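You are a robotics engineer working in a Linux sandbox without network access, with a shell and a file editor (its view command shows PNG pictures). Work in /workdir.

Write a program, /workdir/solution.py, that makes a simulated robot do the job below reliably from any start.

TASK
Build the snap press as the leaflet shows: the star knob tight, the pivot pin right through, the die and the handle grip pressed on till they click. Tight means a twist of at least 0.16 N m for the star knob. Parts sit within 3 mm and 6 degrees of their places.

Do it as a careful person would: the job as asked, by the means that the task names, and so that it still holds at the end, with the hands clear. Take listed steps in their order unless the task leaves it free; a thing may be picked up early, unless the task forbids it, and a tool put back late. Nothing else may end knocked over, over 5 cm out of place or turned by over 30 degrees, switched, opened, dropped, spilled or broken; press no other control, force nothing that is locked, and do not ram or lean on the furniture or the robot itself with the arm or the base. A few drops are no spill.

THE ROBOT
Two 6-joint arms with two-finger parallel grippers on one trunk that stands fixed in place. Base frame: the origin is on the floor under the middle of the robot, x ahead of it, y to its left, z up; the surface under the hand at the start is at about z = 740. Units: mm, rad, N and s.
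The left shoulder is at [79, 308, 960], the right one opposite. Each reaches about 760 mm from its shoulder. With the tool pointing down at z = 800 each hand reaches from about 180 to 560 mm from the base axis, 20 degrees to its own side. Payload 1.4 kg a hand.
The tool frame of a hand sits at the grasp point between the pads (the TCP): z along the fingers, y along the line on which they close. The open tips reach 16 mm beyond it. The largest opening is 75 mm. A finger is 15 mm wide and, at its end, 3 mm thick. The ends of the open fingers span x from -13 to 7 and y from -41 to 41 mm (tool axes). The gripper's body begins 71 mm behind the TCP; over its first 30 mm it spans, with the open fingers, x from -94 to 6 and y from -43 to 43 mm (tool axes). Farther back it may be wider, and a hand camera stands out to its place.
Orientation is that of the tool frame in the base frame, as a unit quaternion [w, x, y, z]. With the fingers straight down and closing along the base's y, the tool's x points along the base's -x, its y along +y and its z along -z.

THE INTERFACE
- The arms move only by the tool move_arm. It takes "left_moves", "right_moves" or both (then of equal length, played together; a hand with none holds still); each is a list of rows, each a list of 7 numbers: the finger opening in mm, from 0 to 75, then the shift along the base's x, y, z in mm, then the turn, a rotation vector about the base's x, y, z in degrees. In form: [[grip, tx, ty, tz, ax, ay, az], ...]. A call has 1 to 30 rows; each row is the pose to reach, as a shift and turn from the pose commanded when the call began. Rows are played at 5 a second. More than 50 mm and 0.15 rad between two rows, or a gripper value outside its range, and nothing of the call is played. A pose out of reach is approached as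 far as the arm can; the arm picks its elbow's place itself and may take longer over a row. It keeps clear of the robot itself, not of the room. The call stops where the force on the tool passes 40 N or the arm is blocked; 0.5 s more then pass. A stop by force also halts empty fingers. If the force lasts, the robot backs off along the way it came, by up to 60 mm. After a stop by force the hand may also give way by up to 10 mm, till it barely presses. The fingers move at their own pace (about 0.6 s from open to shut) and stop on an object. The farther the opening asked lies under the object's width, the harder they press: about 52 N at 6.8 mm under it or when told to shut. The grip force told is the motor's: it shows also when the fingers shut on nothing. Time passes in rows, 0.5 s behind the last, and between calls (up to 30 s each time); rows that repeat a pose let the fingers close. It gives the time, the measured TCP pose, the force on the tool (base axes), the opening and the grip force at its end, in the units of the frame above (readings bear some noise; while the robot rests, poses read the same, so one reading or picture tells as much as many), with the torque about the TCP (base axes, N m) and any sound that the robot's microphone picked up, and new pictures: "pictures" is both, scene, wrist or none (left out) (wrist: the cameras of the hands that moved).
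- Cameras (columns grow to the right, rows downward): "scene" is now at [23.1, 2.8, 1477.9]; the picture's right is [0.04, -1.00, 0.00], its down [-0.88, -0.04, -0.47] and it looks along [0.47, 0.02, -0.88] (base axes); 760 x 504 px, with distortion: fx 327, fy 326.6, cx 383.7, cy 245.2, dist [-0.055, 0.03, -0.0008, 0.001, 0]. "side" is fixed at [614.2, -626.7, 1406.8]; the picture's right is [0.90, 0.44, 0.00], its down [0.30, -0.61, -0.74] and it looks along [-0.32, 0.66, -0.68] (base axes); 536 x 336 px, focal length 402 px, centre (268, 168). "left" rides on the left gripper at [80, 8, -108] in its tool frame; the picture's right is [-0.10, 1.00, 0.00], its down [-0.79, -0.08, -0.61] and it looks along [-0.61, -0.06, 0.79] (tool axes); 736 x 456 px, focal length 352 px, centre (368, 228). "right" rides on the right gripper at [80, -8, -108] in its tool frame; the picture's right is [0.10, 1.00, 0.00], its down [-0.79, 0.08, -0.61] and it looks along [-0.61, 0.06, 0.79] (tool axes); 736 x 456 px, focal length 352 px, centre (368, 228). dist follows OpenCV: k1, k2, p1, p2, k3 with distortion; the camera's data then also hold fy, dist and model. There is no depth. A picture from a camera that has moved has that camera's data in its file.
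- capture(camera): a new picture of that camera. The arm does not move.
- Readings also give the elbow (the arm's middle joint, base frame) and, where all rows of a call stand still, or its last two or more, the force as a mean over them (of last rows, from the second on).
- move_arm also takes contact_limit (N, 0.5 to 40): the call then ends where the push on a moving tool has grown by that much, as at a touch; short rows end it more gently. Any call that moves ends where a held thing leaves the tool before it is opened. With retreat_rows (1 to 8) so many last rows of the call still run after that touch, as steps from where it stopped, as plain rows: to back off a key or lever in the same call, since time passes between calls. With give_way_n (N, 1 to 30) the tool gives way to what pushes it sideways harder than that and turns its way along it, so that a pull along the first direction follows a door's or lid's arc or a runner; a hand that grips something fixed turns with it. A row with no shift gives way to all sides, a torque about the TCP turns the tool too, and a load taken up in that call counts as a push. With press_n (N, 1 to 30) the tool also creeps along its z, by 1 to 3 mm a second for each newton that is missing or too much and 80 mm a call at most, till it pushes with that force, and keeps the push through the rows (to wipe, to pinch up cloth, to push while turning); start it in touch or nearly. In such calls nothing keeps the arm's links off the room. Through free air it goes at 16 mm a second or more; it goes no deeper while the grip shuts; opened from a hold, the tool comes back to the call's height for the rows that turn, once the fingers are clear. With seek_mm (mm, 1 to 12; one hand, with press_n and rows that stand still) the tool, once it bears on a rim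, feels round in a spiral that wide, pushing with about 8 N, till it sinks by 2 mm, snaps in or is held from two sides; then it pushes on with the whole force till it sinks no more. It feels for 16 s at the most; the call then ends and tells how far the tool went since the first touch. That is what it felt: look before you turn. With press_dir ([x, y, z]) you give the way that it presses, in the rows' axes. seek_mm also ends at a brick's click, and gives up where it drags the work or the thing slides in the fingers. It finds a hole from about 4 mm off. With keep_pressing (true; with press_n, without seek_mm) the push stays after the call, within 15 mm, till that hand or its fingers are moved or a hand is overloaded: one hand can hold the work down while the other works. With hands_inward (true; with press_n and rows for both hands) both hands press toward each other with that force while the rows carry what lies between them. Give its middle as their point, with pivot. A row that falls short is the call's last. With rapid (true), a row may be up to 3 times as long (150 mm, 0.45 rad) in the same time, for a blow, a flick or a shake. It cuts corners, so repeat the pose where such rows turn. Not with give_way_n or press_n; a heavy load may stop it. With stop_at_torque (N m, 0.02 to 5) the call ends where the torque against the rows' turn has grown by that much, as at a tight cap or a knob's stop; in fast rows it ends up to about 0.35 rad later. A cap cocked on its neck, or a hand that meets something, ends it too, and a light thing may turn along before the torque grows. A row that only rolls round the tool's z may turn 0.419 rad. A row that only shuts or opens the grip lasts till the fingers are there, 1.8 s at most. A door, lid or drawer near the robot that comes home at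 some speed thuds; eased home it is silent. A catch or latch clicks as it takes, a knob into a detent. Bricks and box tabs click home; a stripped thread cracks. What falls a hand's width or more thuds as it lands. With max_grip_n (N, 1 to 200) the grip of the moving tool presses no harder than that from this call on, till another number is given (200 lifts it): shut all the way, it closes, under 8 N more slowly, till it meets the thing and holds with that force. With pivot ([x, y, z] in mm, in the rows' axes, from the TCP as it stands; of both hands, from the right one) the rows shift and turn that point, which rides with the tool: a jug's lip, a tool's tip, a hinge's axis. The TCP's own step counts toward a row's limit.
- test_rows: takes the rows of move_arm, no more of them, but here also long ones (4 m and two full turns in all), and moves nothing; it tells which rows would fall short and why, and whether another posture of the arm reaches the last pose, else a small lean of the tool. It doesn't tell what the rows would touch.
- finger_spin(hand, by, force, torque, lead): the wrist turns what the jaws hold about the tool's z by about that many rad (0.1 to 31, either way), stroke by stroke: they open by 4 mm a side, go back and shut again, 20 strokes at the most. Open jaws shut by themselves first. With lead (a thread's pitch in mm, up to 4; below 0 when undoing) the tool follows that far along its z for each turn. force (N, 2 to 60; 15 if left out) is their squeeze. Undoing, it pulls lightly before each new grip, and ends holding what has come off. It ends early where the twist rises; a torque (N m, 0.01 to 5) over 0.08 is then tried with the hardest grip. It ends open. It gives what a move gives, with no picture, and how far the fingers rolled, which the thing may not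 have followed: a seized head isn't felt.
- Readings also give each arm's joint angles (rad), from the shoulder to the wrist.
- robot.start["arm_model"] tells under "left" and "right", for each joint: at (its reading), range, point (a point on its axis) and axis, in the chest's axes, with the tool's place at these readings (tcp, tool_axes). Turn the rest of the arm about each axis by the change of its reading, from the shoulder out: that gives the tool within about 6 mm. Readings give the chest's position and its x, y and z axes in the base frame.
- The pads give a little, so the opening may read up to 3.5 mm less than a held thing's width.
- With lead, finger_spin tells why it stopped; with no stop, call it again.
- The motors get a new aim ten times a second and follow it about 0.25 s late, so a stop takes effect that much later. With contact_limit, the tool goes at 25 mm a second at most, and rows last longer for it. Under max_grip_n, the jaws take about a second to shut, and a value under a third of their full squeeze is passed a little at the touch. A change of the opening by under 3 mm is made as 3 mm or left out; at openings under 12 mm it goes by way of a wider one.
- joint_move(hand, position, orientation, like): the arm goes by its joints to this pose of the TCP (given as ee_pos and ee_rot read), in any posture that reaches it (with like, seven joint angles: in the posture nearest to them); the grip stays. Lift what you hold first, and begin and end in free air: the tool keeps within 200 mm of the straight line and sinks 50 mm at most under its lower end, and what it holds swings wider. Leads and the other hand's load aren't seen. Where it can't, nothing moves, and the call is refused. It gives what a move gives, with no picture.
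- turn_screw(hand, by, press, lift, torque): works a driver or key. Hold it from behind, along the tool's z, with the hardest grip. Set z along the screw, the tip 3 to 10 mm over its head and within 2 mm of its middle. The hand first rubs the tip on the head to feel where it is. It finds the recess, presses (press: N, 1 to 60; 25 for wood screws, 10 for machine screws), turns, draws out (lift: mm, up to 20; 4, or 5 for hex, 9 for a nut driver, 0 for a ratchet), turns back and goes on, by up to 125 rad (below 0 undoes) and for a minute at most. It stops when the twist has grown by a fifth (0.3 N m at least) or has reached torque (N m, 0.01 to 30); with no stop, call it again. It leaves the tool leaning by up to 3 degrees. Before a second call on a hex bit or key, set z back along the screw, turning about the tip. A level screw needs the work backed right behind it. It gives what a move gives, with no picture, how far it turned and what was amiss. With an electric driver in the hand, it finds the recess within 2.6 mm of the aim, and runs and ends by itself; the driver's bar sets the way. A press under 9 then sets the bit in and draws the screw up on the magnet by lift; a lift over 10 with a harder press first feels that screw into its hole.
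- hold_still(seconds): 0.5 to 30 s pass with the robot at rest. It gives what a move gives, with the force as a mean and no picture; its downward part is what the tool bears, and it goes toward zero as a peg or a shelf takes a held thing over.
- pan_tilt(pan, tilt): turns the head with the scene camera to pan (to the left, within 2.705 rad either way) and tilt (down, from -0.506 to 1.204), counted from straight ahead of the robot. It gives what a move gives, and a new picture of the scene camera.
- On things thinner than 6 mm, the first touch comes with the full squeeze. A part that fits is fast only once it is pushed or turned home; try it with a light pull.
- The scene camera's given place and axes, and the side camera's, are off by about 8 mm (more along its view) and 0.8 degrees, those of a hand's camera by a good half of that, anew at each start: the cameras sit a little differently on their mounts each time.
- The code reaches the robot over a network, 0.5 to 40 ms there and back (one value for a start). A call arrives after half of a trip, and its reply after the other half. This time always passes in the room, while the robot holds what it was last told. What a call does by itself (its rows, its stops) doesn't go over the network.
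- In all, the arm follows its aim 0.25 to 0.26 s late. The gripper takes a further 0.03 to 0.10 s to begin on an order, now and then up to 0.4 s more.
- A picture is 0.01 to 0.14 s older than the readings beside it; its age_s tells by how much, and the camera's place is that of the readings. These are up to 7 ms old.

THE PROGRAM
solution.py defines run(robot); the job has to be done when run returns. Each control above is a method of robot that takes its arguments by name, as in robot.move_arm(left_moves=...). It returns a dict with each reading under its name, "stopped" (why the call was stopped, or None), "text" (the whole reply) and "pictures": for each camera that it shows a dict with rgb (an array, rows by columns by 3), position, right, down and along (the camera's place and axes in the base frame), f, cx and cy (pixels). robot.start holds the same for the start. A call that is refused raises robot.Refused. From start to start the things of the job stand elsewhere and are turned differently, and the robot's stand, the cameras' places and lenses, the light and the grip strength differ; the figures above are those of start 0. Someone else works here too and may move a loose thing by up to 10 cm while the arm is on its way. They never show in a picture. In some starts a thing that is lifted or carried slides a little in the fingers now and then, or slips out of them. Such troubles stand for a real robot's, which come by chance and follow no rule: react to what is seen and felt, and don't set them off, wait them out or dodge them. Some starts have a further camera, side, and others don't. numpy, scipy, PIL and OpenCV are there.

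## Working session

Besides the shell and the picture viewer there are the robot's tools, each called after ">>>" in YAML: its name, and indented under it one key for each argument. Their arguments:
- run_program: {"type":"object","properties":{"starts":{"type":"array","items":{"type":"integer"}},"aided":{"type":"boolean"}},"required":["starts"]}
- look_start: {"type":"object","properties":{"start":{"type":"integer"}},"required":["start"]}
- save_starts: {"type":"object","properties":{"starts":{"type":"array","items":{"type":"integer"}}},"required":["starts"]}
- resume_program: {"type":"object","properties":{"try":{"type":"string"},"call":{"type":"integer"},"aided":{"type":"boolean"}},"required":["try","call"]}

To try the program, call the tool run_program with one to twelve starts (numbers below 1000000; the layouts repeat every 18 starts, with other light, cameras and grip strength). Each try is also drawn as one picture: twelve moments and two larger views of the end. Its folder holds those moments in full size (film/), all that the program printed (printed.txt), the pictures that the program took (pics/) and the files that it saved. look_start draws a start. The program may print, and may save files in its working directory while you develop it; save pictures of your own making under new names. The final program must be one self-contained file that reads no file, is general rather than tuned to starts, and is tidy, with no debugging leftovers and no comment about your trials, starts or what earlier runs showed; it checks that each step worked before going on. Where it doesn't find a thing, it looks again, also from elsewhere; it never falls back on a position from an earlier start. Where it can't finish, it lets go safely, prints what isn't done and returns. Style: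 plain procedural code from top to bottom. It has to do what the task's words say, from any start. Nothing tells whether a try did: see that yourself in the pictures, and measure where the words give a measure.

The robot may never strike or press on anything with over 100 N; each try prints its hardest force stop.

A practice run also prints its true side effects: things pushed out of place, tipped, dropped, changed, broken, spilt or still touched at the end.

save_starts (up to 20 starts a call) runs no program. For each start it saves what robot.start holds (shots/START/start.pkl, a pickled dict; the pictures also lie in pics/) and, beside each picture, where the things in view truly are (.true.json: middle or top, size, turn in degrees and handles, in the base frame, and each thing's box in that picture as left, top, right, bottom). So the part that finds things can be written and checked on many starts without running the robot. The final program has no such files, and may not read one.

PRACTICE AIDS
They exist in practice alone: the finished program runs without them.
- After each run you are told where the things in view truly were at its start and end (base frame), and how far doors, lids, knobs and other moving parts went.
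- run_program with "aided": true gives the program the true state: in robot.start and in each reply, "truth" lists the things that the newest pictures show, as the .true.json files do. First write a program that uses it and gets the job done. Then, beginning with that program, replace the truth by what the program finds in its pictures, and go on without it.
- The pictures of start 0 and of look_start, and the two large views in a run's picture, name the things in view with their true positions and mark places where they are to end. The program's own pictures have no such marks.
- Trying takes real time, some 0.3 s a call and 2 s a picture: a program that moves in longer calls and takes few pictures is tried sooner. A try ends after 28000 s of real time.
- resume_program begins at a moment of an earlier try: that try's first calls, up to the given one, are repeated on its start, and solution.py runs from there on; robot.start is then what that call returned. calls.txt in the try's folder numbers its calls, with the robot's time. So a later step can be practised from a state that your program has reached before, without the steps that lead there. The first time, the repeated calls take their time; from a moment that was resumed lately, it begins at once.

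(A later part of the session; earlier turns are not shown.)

```bash
cd /workdir && cat vcore.py && cat dbg.py mont.py
```

```text
import math
import numpy as np, cv2
from scipy.spatial import ConvexHull
from scipy.spatial.transform import Rotation

# ---------------------------------------------------------------- poses
def rot(v): return cv2.Rodrigues(np.asarray(v,float).reshape(3))[0]
def rotvec(R): return Rotation.from_matrix(R).as_rotvec()
def rx(d): return rot([math.radians(d),0,0])
def ry(d): return rot([0,math.radians(d),0])
def rz(d): return rot([0,0,math.radians(d)])
def pose(R=None,p=(0,0,0)):
    T=np.eye(4)
    if R is not None: T[:3,:3]=R
    T[:3,3]=p
    return T
def inv(T): return pose(T[:3,:3].T,-T[:3,:3].T@T[:3,3])
def apply(T,X): return np.asarray(X,float)@T[:3,:3].T+T[:3,3]
def step(d): return pose(rot(d[3:]),d[:3])
def gap(A,B):
    D=inv(A)@B
    return np.r_[D[:3,3],rotvec(D[:3,:3])]
def skew(v): return np.array([[0,-v[2],v[1]],[v[2],0,-v[0]],[-v[1],v[0],0]])
def adjoint(T):
    R=T[:3,:3]; A=np.zeros((6,6)); A[:3,:3]=A[3:,3:]=R; A[:3,3:]=skew(T[:3,3])@R
    return A
def unit(v):
    v=np.asarray(v,float); return v/np.maximum(np.linalg.norm(v,axis=-1,keepdims=True),1e-9)

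# ---------------------------------------------------------------- shapes
def ring(r,z,x=0,y=0,n=24):
    a=np.arange(n)*2*np.pi/n; r=r*(1+(1-math.cos(math.pi/n))*2/3)
    return np.c_[x+r*np.cos(a),y+r*np.sin(a),np.full(n,float(z))]
def lathe(profile,x=0,y=0,n=24): return np.vstack([ring(r,z,x,y,n) for r,z in profile])
def oblong(x0,x1,y0,y1,z,r=0):
    if r<=0: return np.array([[x1,y1,z],[x0,y1,z],[x0,y0,z],[x1,y0,z]],float)
    a=np.radians([0,30,60,90]); out=[]
    for k,(x,y) in enumerate(((x1-r,y1-r),(x0+r,y1-r),(x0+r,y0+r),(x1-r,y0+r))):
        out.append(np.c_[x+r*np.cos(a+k*np.pi/2),y+r*np.sin(a+k*np.pi/2),np.full(4,float(z))])
    return np.vstack(out)
def slab(x0,x1,y0,y1,z0,z1,r=0,top=0,foot=0):
    def layer(e,z): return oblong(x0+e,x1-e,y0+e,y1-e,z,max(r-e,.2) if r else 0)
    low=[layer(foot,z0),layer(.3*foot,z0+.3*foot),layer(0,z0+foot)] if foot else [layer(0,z0)]
    high=[layer(0,z1-top),layer(.3*top,z1-.3*top),layer(top,z1)] if top else [layer(0,z1)]
    return np.vstack(low+high)
def solid(points,paint,crease=False): return dict(V=np.asarray(points,float),paint=paint,crease=crease)
def mark(points,normal,paint): return dict(V=np.asarray(points,float),paint=paint,normal=np.asarray(normal,float))
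PAINTS=['any','green','steel','brass','black','red','board','wood','dark','finger','label','none']
def build(items):
    """Edges of convex solids, and of loops drawn on their faces."""
    V,E,N,own,paint,kind,solids=[],[],[],[],[],[],[]; n=0
    for it in items:
        P=it['V']; k=PAINTS.index(it['paint'])
        if 'normal' in it:
            i=np.arange(len(P)); e=np.c_[i,np.roll(i,-1)]
            side=unit(np.cross(P[e[:,1]]-P[i],it['normal']))
            side*=np.sign(np.sum(side*(P-P.mean(0))))
            nn=np.stack([np.tile(it['normal'],(len(P),1)),side],1); kd=np.full(len(e),2); o=-1
        else:
            H=ConvexHull(P); eq=H.equations
            f,c=np.nonzero(H.neighbors>np.arange(len(eq))[:,None]); g=H.neighbors[f,c]
            cos=np.sum(eq[f,:3]*eq[g,:3],1); keep=cos<.99995
            e=np.c_[H.simplices[f,(c+1)%3],H.simplices[f,(c+2)%3]][keep]
            nn=np.stack([eq[f,:3],eq[g,:3]],1)[keep]; kd=((cos[keep]<.8)&it['crease']).astype(int); o=len(solids)
            c0=(P.min(0)+P.max(0))/2
            solids.append(dict(planes=np.unique(eq.round(4),axis=0),paint=k,mid=c0,radius=np.linalg.norm(P-c0,axis=1).max(),V=P[H.vertices]))
        V.append(P);E.append(e+n);N.append(nn);own.append(np.full(len(e),o));paint.append(np.full(len(e),k));kind.append(kd);n+=len(P)
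    return dict(V=np.vstack(V),E=np.vstack(E),N=np.vstack(N),own=np.hstack(own),paint=np.hstack(paint),kind=np.hstack(kind),solids=solids)

# ---------------------------------------------------------------- pictures
def ramp(x,a,b): return np.clip((x-a)/(b-a),0,1)
def paint_score(c,paint):
    r,g,b=c[...,0],c[...,1],c[...,2]; top=np.maximum(np.maximum(r,g),b)+8
    if paint=='green': return ramp((g-np.maximum(r,b*1.04))/top,.03,.13)*ramp((g-r)/top,.1,.25)
    if paint=='red': return ramp((r-np.maximum(g,b))/top,.3,.5)*ramp((g-b)/top,.2,.1)
    if paint=='brass': return ramp((np.minimum(g,r)-b)/top,.25,.42)*ramp((r-g)/top,-.1,0)
    if paint=='board': return ramp((b-r)/top,-.12,0)*ramp((g-b)/top,.2,.1)
    if paint in('steel','black','finger'): return ramp((top-8-np.minimum(np.minimum(r,g),b))/(top+15),.42,.25)
    return np.ones_like(r)
def project(view,Xc): return Xc[:,:2]/np.maximum(Xc[:,2:],1e-3)*view['f']+view['c']
def hits(sol,eye,D):
    """Where the rays eye + t D enter and leave a solid."""
    t0=np.full(len(D),np.inf); t1=np.full(len(D),-np.inf)
    m=sol['mid']-eye; near=np.nonzero(m@m-(D@m)**2/np.sum(D*D,1)<sol['radius']**2)[0]
    if len(near):
        P=sol['planes']; den=D[near]@P[:,:3].T; den[den==0]=1e-12
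        t=-(P[:,:3]@eye+P[:,3])/den
        a=np.where(den<0,t,-np.inf).max(1); b=np.where(den>0,t,np.inf).min(1); ok=(a<b)&(b>0)
        t0[near[ok]]=a[ok]; t1[near[ok]]=b[ok]
    return t0,t1
def outline(view,model,T,others=(),spacing=4.):
    """Visible edge points of a model at pose T in the camera's frame."""
    eye=inv(T)[:3,3]; V,E=model['V'],model['E']
    look=unit(eye-V[E[:,0]]); f=np.einsum('ekj,ej->ek',model['N'],look)
    kind=model['kind']; rim=(f[:,0]*f[:,1]<0)&(kind<2)
    idx=np.nonzero(rim|((kind==1)&(f.min(1)>.12))|((kind==2)&(f[:,0]>.2)))[0]
    idx=idx[model['paint'][idx]!=PAINTS.index('none')]
    A,B=apply(T,V[E[idx,0]]),apply(T,V[E[idx,1]])
    depth=np.maximum((A[:,2]+B[:,2])/2,60)
    length=np.linalg.norm(np.cross(B-A,unit(A+B)),axis=1)*view['f']/depth
    ends=np.cumsum(length); at=np.arange(spacing/2,ends[-1] if len(ends) else 0,spacing)
    k=np.searchsorted(ends,at); t=1-(ends[k]-at)/length[k]; e=idx[k]
    Xc=A[k]+(B-A)[k]*t[:,None]; uv=project(view,Xc); h,w=view['rgb'].shape[:2]
    ok=(Xc[:,2]>25)&(uv[:,0]>3)&(uv[:,0]<w-4)&(uv[:,1]>3)&(uv[:,1]<h-4)
    k,t,e,Xc,uv=k[ok],t[ok],e[ok],Xc[ok],uv[ok]
    d=(B-A)[k]; tang=unit(d[:,:2]-Xc[:,:2]*d[:,2:]/Xc[:,2:]); nrm=np.c_[tang[:,1],-tang[:,0]]
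    out=np.where(kind[e,None]==2,model['N'][e,1],model['N'][e].sum(1))@T[:3,:3].T
    nrm*=np.where(np.sum(nrm*(out[:,:2]-Xc[:,:2]*out[:,2:]/Xc[:,2:]),1)<0,-1,1)[:,None]
    shift=np.c_[nrm,np.zeros(len(nrm))]*Xc[:,2:]/view['f']*1.5
    D=np.vstack([Xc-shift*.2,Xc+shift]); n=len(Xc); slack=1-.8/np.linalg.norm(Xc,axis=1)
    seen=np.ones(n,bool); back=np.zeros(n,int); back_t=np.full(n,np.inf)
    for j,(m,M) in enumerate([(model,T)]+list(others)):
        I=inv(M); Dm=D@I[:3,:3].T
        for s,sol in enumerate(m['solids']):
            t0,t1=hits(sol,I[:3,3],Dm)
            if j==0: t0[np.tile(model['own'][e]==s,2)]=np.inf
            seen&=(t0[:n]>slack-(kind[e]==2)*.004)&(t0[n:]>.96)
            nearer=t0[n:]<back_t; back[nearer]=sol['paint']; back_t[nearer]=t0[n:][nearer]
    paint=model['paint'][e]
    inner=~rim[e]&(kind[e]<2)|(back==paint)&(kind[e]<2)
    flush=inner&rim[e]&(back_t<1.012)
    seen&=~flush
    X=V[E[e,0]]*(1-t[:,None])+V[E[e,1]]*t[:,None]
    return {k:v[seen] for k,v in dict(X=X,uv=uv,n=nrm,paint=paint,inner=inner,e=e,t=t,back=back).items()}
def find_edges(view,o,reach):
    """Edge candidates along each point's normal: offsets in pixels, and weights."""
    s=np.arange(-reach-4,reach+4.01,.5); n=o['n']; tang=np.c_[-n[:,1],n[:,0]]
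    c=0
    for k in(-1,0,1):
        P=((o['uv']+k*tang)[:,None]+n[:,None]*s[None,:,None]).astype(np.float32)
        c=c+cv2.remap(view['img'],P[...,0],P[...,1],cv2.INTER_LINEAR,borderMode=cv2.BORDER_REPLICATE)/3
    d=c[:,3:]-c[:,:-3]; lum=d.mean(2)
    g=np.sqrt(lum**2+3*np.mean((d-lum[...,None])**2,2)); s=(s[3:]+s[:-3])/2; c=(c[:,1:-2]+c[:,2:-1])/2
    m=5; mid=g[:,m:-m]; lo=g[:,m-1:-m-1]; hi=g[:,m+1:-m+1]
    at=s[m:-m]+.25*np.clip((hi-lo)/np.maximum(2*mid-lo-hi,1e-6),-1,1)
    cin,cout=c[:,:-2*m],c[:,2*m:]
    rel=mid/(12+.12*np.maximum(cin.mean(2),cout.mean(2))); w=rel**2/(rel**2+.25)*((mid>=lo)&(mid>hi))*ramp(mid/(cv2.dilate(g,np.ones((1,13),np.uint8))[:,m:-m]+1e-3),.1,.6)
    for k in np.unique(o['paint']):
        name=PAINTS[k]; i=o['paint']==k; a,b=paint_score(cin[i],name),paint_score(cout[i],name)
        darker=ramp((cout[i].mean(2)-cin[i].mean(2))/(cout[i].mean(2)+10),-.05,.25)
        if name in('green','red','brass','board'): gate=a*(1-.9*b)
        elif name in('black','finger'): gate=a*np.maximum(.3+.7*darker,1-b)
        elif name=='dark': gate=darker
        else: gate=a
        w[i]*=np.where(o['inner'][i,None],.4*a*b,.03+.97*gate)
    best=np.argsort(-w,1)[:,:5]
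    return np.take_along_axis(at,best,1),np.take_along_axis(w,best,1)
def make_view(pic):
    rgb=pic['rgb']
    T=pose(np.array([pic['right'],pic['down'],pic['along']]).T,pic['position']); T[:3,:3]=Rotation.from_matrix(T[:3,:3]).as_matrix()
    return dict(rgb=rgb,img=rgb.astype(np.float32),f=pic['f'],c=np.array([pic['cx']-.5,pic['cy']-.5]),T=T)
def pull(view,o,cand,T,sigma):
    """Residuals, weights and Jacobian (by a step in the model's own frame)."""
    Xc=apply(T,o['X']); r=np.sum((project(view,Xc)-o['uv'])*o['n'],1)
    at,w=cand; p=w*np.exp(-.5*((at-r[:,None])/sigma)**2); tot=p.sum(1)
    res=(p*at).sum(1)/np.maximum(tot,1e-9)-r; wt=tot/(tot+.25)
    a=np.c_[o['n'],-np.sum(o['n']*Xc[:,:2],1)/Xc[:,2]]*view['f']/Xc[:,2:]@T[:3,:3]
    return res,wt,np.c_[a,np.cross(o['X'],a)],p.max(1)
from vcore import *
from mont import mont,lab
import pickle
np.set_printoptions(precision=2,suppress=True,linewidth=170)
def draw(view,items,k=2,box=None,occ=(),pad=20,spacing=3):
    im=cv2.resize(view['rgb'][:,:,::-1],None,fx=k,fy=k,interpolation=cv2.INTER_CUBIC); allp=[]
    for i,(m,T) in enumerate(items):
        o=outline(view,m,T,[x for j,x in enumerate(items) if j!=i]+list(occ),spacing)
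        for p,inn in zip(o['uv'],o['inner']):
            cv2.circle(im,tuple(np.round(((p+.5)*k-.5)*8).astype(int)),6,(0,255,255) if inn else (255,0,255),-1,cv2.LINE_AA,3)
        if i==0 or box=='all': allp.append(o['uv'])
    if box in('auto','all'):
        P=np.vstack(allp)
        if len(P)==0: return im[:50,:50]
        a=np.maximum(P.min(0)-pad,0)*k; b=(P.max(0)+pad)*k; return im[int(a[1]):int(b[1]),int(a[0]):int(b[0])]
    if box: return im[int(box[1]*k):int(box[3]*k),int(box[0]*k):int(box[2]*k)]
    return im
import pickle,cv2,numpy as np,sys
def mont(ims,cols,name):
    h=max(i.shape[0] for i in ims); w=max(i.shape[1] for i in ims)
    ims=[cv2.copyMakeBorder(i,0,h-i.shape[0],0,w-i.shape[1],0) for i in ims]
    while len(ims)%cols: ims.append(np.zeros_like(ims[0]))
    cv2.imwrite(name,np.vstack([np.hstack(ims[r:r+cols]) for r in range(0,len(ims),cols)]))
def lab(im,t):
    im=np.ascontiguousarray(im); cv2.putText(im,str(t),(3,14),0,0.5,(0,255,255),1); return im
```

```bash
cd /workdir && cat f_kin.py f_kin2.py f_kin3.py f_fing.py
```

```text
from f_base import *
import f_fing
BP.update(ph=14.5,pr=13,pf=3.5,py=-60,cx=19.2,cy=19.2,ch=84,cr=4.4,cf=3.5,qw=11,qh=112,qc=2,qz=3,sr=3.9,sh=129.5,ay=40,ar=17.2,ah=27.6,hr=5.9,l0=43.8,l1=62.8,lw=15.3,bx0=-190,bx1=90,by0=-330,by1=330)
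def press(p):
    t=np.linspace(0,1,12,endpoint=False)[:,None]; C=oblong(p['bx0'],p['bx1'],p['by0'],p['by1'],0)
    return base(p)+[mark(np.vstack([C[i]*(1-t)+C[(i+1)%4]*t for i in range(4)]),[0,0,1],'board')]
RUNS={'006_start3':(485,0),'006_start4':(485,0),'007_start7':(485,50),'007_start14':(435,0)}
if __name__=='__main__':
    fp,mounts=pickle.load(open('v/fing.pkl','rb')); m=build(press(BP)); out=[]; data=[]
    for ri,(r,xy) in enumerate(RUNS.items()):
        L=pickle.load(open(f'runs/{r}/log.pkl','rb')); W=pose(None,[*xy,749])
        for i,l in enumerate(L):
            if l[0] not in('cal','small'): continue
            h=l[1]; v=make_view(l[2]['pictures'][h]); Tm=mounts[ri*2+(h=='right')][1]
            occ=[(build(f_fing.both(fp,l[3][h+'_grip_width'])),Tm)]
            T0=Tm@cam_in_tool(h)@inv(v['T'])@W
            c=[fit1(v,m,pose(rot([a,b,0]))@T0,occ,((20,(10,7,5)),(10,(4,3,2)),(5,(2,1.2,1)))) for a in(-.06,0,.06) for b in(-.06,0,.06)]
            T,s,H=max(c,key=lambda x:x[1]); data.append([v,T,occ]); out.append(dict(run=r,h=h,i=i,name=l[0],rd=l[3],cmd=l[4],Tm=Tm,W=W,Tr=v['T']))
    ok=[d for d in data if fit1(d[0],m,d[1],d[2],((4,(1,)),))[1]>.5]
    P=shapefit(press,BP,[k for k in BP if k not in('py','bx0','bx1','by0','by1')],ok[::2],((4,1),(4,.8),(4,.8),(4,.8),(4,.8)))
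    m=build(press(P))
    for d,o in zip(data,out):
        o['T'],o['s'],o['H']=fit1(d[0],m,d[1],d[2],((4,(1.2,1)),(4,(1,.8))),np.diag(1/np.array([50,50,50,.3,.3,.3])**2))
    pickle.dump((out,P),open('v/kin.pkl','wb'))
    for o in out[:0]: print(o['h'],o['i'],round(o['s'],2),gap(o['Tr']@inv(cam_in_tool(o['h'])),o['W']@inv(o['T'])@o['Tm'])*[1,1,1,57.3,57.3,57.3])
from shapefit import *
from lib0 import ik,qR,DOWN
out,P=pickle.load(open('v/kin.pkl','rb'))
def chain(h,q):
    s=1 if h=='left' else -1
    T=pose(rot([0,0,-s*q[0]]),[60,300*s,960]); A=[(T[:3,3].copy(),np.array([0,0,-s*1.]))]
    for p,a,x in(([20,0,0],[0,1,0],q[1]),([0,0,264],[0,1,0],q[2]-np.pi/2),([245,0,60],[0,1,0],q[3]-np.pi/2),([0,0,-74],[s,0,0],q[4]-np.pi/2),([0,0,0],[0,0,s],q[5])):
        T=T@pose(rot(np.array(a)*x),p); A.append((T[:3,3].copy(),T[:3,:3]@a))
    return T@pose(DOWN,[-44,0,-166.3]),A
if __name__=='__main__':
  for r in sorted({o['run'] for o in out}):
    for h in('left','right'):
        O=[o for o in out if o['run']==r and o['h']==h]; print(r,h); D=[]
        for o in O:
            Tr=pose(qR(o['rd'][h+'_ee_rot']),o['rd'][h+'_ee_pos']); Tt=o['W']@inv(o['T'])@o['Tm']
            q=np.array(o['rd'][h+'_joint angles'])[[0,1,3,4,5,6]]
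            qt=ik(h,Tt[:3,3],Tt[:3,:3])[0]
            if qt is None: continue
            D.append(np.degrees(qt-q))
            if r=='007_start14' and h=='left': print(o['name'],q,D[-1],gap(Tr,chain(h,q)[0])[:3],gap(Tr@cam_in_tool(h),o['Tr'])*[1,1,1,57.3,57.3,57.3])
        print(np.mean(D,0),np.std(D,0))
from f_kin2 import *
def feats(o,prev):
    h=o['h']; q=np.array(o['rd'][h+'_joint angles'])[[0,1,3,4,5,6]]
    T,A=chain(h,q); C=T@inv(o['Tm']); Ci=inv(C); F={}
    def screw(p,a): return np.r_[Ci[:3,:3]@np.cross(a,C[:3,3]-p),Ci[:3,:3]@a]
    def slide(a): return np.r_[Ci[:3,:3]@a,0,0,0]
    J=[screw(*a) for a in A]
    masses=[((A[1][0]+A[2][0])/2,1.2,1),((A[2][0]+A[3][0])/2,.9,2),(A[3][0],.4,3),(A[4][0],.35,4),(apply(T,[-44,0,-90]),.7,5)]
    for i in range(6):
        F['off',i]=(J[i],.04)
        tau=sum(np.cross(p-A[i][0],[0,0,-9.81*m])@A[i][1]/1000 for p,m,k in masses if k>=i)
        if 0<i<5: F['grav',i]=(J[i]*tau,.01)
        F['scale',i]=(J[i]*(q[i]-[.5,.3,1.6,1,1.57,0][i]),.02)
        F['sin',i]=(J[i]*np.sin(q[i]),.02);F['cos',i]=(J[i]*np.cos(q[i]),.02)
        F['back',i]=(J[i]*np.clip((q[i]-prev[i])/.01,-1,1),.005)
        for k in range(3):
            a=np.eye(3)[k]
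            if i>0:
                u=np.cross(A[i][1],unit(A[min(i+1,5)][0]-A[i][0]+1e-9) if i<4 else A[i-1][1] if i==4 else T[:3,0]); w=np.cross(A[i][1],u); a=[A[i][1],u,w][k]
                F['link',i,k]=(slide(a),2)
                if k: F['tilt',i,k]=(screw(A[i][0],a),.01)
    for k in range(3):
        a=np.eye(3)[k]; F['basep',k]=(slide(a),10); F['baser',k]=(screw(A[0][0],a),.02)
        F['toolp',k]=(slide(T[:3,k]),10); F['toolr',k]=(screw(T[:3,3],T[:3,k]),.02)
    Ct=o['W']@inv(o['T']); y=gap(C,Ct)
    Ad=adjoint(inv(o['T'])); cov=inv_(Ad,o['H'])
    return F,y,cov,q,adjoint(o['Tm'].copy() if 0 else inv(o['Tm']))
def inv_(Ad,H):
    B=np.linalg.inv(Ad); return B@np.linalg.inv(H)@B.T
def run(groups,show=False):
    R=[]
    for r in sorted({o['run'] for o in out}):
      for h in('left','right'):
        O=[o for o in out if o['run']==r and o['h']==h]; prev=np.zeros(6); D=[]
        for o in O:
            d=feats(o,prev); prev=d[3]
            if o['s']>.55: D.append(d)
        keys=[k for k in D[0][0] if k[0] in groups]; sg=np.array([D[0][0][k][1] for k in keys])
        X=[np.array([d[0][k][0] for k in keys]).T for d in D]; Wt=[np.linalg.inv(d[2]*2+np.diag([.4,.4,.4,.002,.002,.002])**2) for d in D]
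        H=np.diag(1/sg**2)+sum(x.T@w@x for x,w in zip(X,Wt)); g=sum(x.T@w@d[1] for x,w,d in zip(X,Wt,D))
        if show: print(r,h,' '.join(f"{k[0][:5]}{''.join(map(str,k[1:]))}={v*(1 if s>1 else 57.3):.2f}" for k,v,s in zip(keys,np.linalg.solve(H,g),sg)))
        for x,w,d in zip(X,Wt,D):
            th=np.linalg.solve(H-x.T@w@x,g-x.T@w@d[1]); R.append(d[4]@(d[1]-x@th))
    R=np.array(R); print(groups,np.median(abs(R),0)*1.48*[1,1,1,57.3,57.3,57.3],R.std(0)*[1,1,1,57.3,57.3,57.3])
b=['off','toolp','toolr']
run(b);run(b+['basep']);b+=['basep'];run(b+['baser'])
for g in('grav','scale','back','link','tilt'): run(b+[g])
run(b+['sin','cos'])
run(b+['grav','back'],True)
run(b+['grav','back','scale','link','tilt','baser'])
from shapefit import *
ZS=[14,9,1,-10,-24,-42,-56]
FP={}
for k,(xf,xb,yo,yi) in enumerate([(4,-4,1.5,0),(4,-9,2.5,0),(4,-17,4.5,0),(4,-28,7.5,0),(4,-41,12.5,1),(4,-60,20,2),(4,-90,25,3)]):
    FP.update({f'xf{k}':xf,f'xb{k}':xb,f'yo{k}':yo,f'yi{k}':yi})
FP['z0']=14; FP['dz']=0
def finger(p,s):
    sec=[]
    for k,z in enumerate(ZS):
        z=(p['z0'] if k==0 else z)+p['dz']
        a,b,o,i=p[f'xf{k}'],p[f'xb{k}'],p[f'yo{k}'],p[f'yi{k}']
        sec.append([[a,s*i,z],[a,s*o,z],[b,s*(i+min(3,o*.8)),z],[b,s*i,z]])
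    return [solid(sec[k]+sec[k+1],'finger') for k in range(len(ZS)-1)]
def both(p,g):
    out=[]
    for s in(-1,1):
        for it in finger(p,s): it['V']=it['V']+[0,s*g/2,0]; out.append(it)
    out.append(solid(slab(-94,4,-70,70,-110,-66),'none'))
    return out
def load():
    sets=[]
    for r in('006_start3','006_start4','007_start7','007_start14'):
        L=pickle.load(open(f'runs/{r}/log.pkl','rb'))
        for h in('left','right'):
            vs=[(make_view(l[2]['pictures'][h]),min(75,l[3][h+'_grip_width'])) for l in L if l[0]=='cal' and l[1]==h and l[3][h+'_grip_width']>5][:15]
            sets.append([h,vs,None])
    for s in range(18):
        if s in(3,4,7,14): continue
        d=pickle.load(open(f'shots/{s}/start.pkl','rb'))
        for h in('left','right'): sets.append([h,[(make_view(d['pictures'][h]),75)],None])
    return sets
if __name__=='__main__':
    sets=load(); par=dict(FP); free=list(par); p0=np.array([par[k] for k in free])
    Wp=np.diag(1/np.array([4,4,4,.008,.008,.008])**2)
    for st in sets:
        T0=inv(cam_in_tool(st[0])); v,g=st[1][0]
        m=build(both(par,g)); best=max((fit1(v,m,pose(None,[a,b,0])@T0,(),((24,(12,8,6)),(12,(5,3,2))),Wp) for a in(-4,0,4) for b in(-4,0,4)),key=lambda x:x[1]); st[2]=best[0]
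    for reach,s in((14,7),(12,5),(8,3),(6,2),(5,1.5),(4,1),(4,1),(4,1),(4,.8),(4,.8),(4,.8)):
        V0=np.vstack([i['V'] for i in both(par,0)]); dV=[]
        for k in free:
            q=dict(par); q[k]+=.02; dV.append((np.vstack([i['V'] for i in both(q,0)])-V0)/.02)
        dV=np.array(dV); obs=[]
        for h,vs,T in sets:
            ob=[]
            for v,g in vs:
                m=build(both(par,g)); o=outline(v,m,T,(),5); o={k:x[~o['inner']] for k,x in o.items()}; e=m['E'][o['e']]
                o['dX']=dV[:,e[:,0]]*(1-o['t'][:,None])+dV[:,e[:,1]]*o['t'][:,None]; ob.append((v,o,find_edges(v,o,reach)))
            obs.append(ob)
        for it in range(4):
            n=len(free); Hs=np.eye(n)/2**2; gs=-(np.array([par[k] for k in free])-p0)/8**2; back=[]; sc=[]
            for st,ob in zip(sets,obs):
                A=Wp.copy(); ga=-Wp@gap(inv(cam_in_tool(st[0])),st[2]); B=np.zeros((6,n))
                # prior is on the camera's own pose
                Ad=-adjoint(st[2]); A=Ad.T@Wp@Ad; ga=-Ad.T@Wp@gap(cam_in_tool(st[0]),inv(st[2]))
                for v,o,c in ob:
                    r,w,J,p=pull(v,o,c,st[2],s); w=w/(s*s+1); Jp=np.einsum('ij,kij->ik',J[:,:3],o['dX'])
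                    A+=J.T@(J*w[:,None]); B+=J.T@(Jp*w[:,None]); ga+=J.T@(w*r); Hs+=Jp.T@(Jp*w[:,None]); gs+=Jp.T@(w*r)
                sc.append(np.mean([pull(v,o,c,st[2],s)[3].mean() for v,o,c in ob])); Ai=np.linalg.inv(A); Hs-=B.T@Ai@B; gs-=B.T@Ai@ga; back.append((Ai,B,ga))
            dp=np.linalg.solve(Hs,gs)
            for k,x in zip(free,dp): par[k]+=x
            for st,ob,(Ai,B,ga) in zip(sets,obs,back):
                st[2]=st[2]@step(Ai@(ga-B@dp))
                for v,o,c in ob: o['X']=o['X']+np.einsum('k,kij->ij',dp,o['dX'])
    for k in range(7): print(ZS[k],[round(float(par[f'{a}{k}']),2) for a in('xf','xb','yo','yi')])
    print(par['z0'],par['dz'],np.array(sc))
    G=np.array([gap(cam_in_tool(st[0]),inv(st[2]))*[1,1,1,57.3,57.3,57.3] for st in sets]); print(G[:8],G.mean(0),G.std(0))
    pickle.dump((par,[(st[0],st[2]) for st in sets]),open('v/fing.pkl','wb'))
    mont([draw(v,[(build(both(par,g)),sets[i][2])],1.3,(70,150,660,440)) for i,j in((0,0),(1,2),(2,4),(6,3)) for v,g in [sets[i][1][j]]],2,'v/a.png')
```

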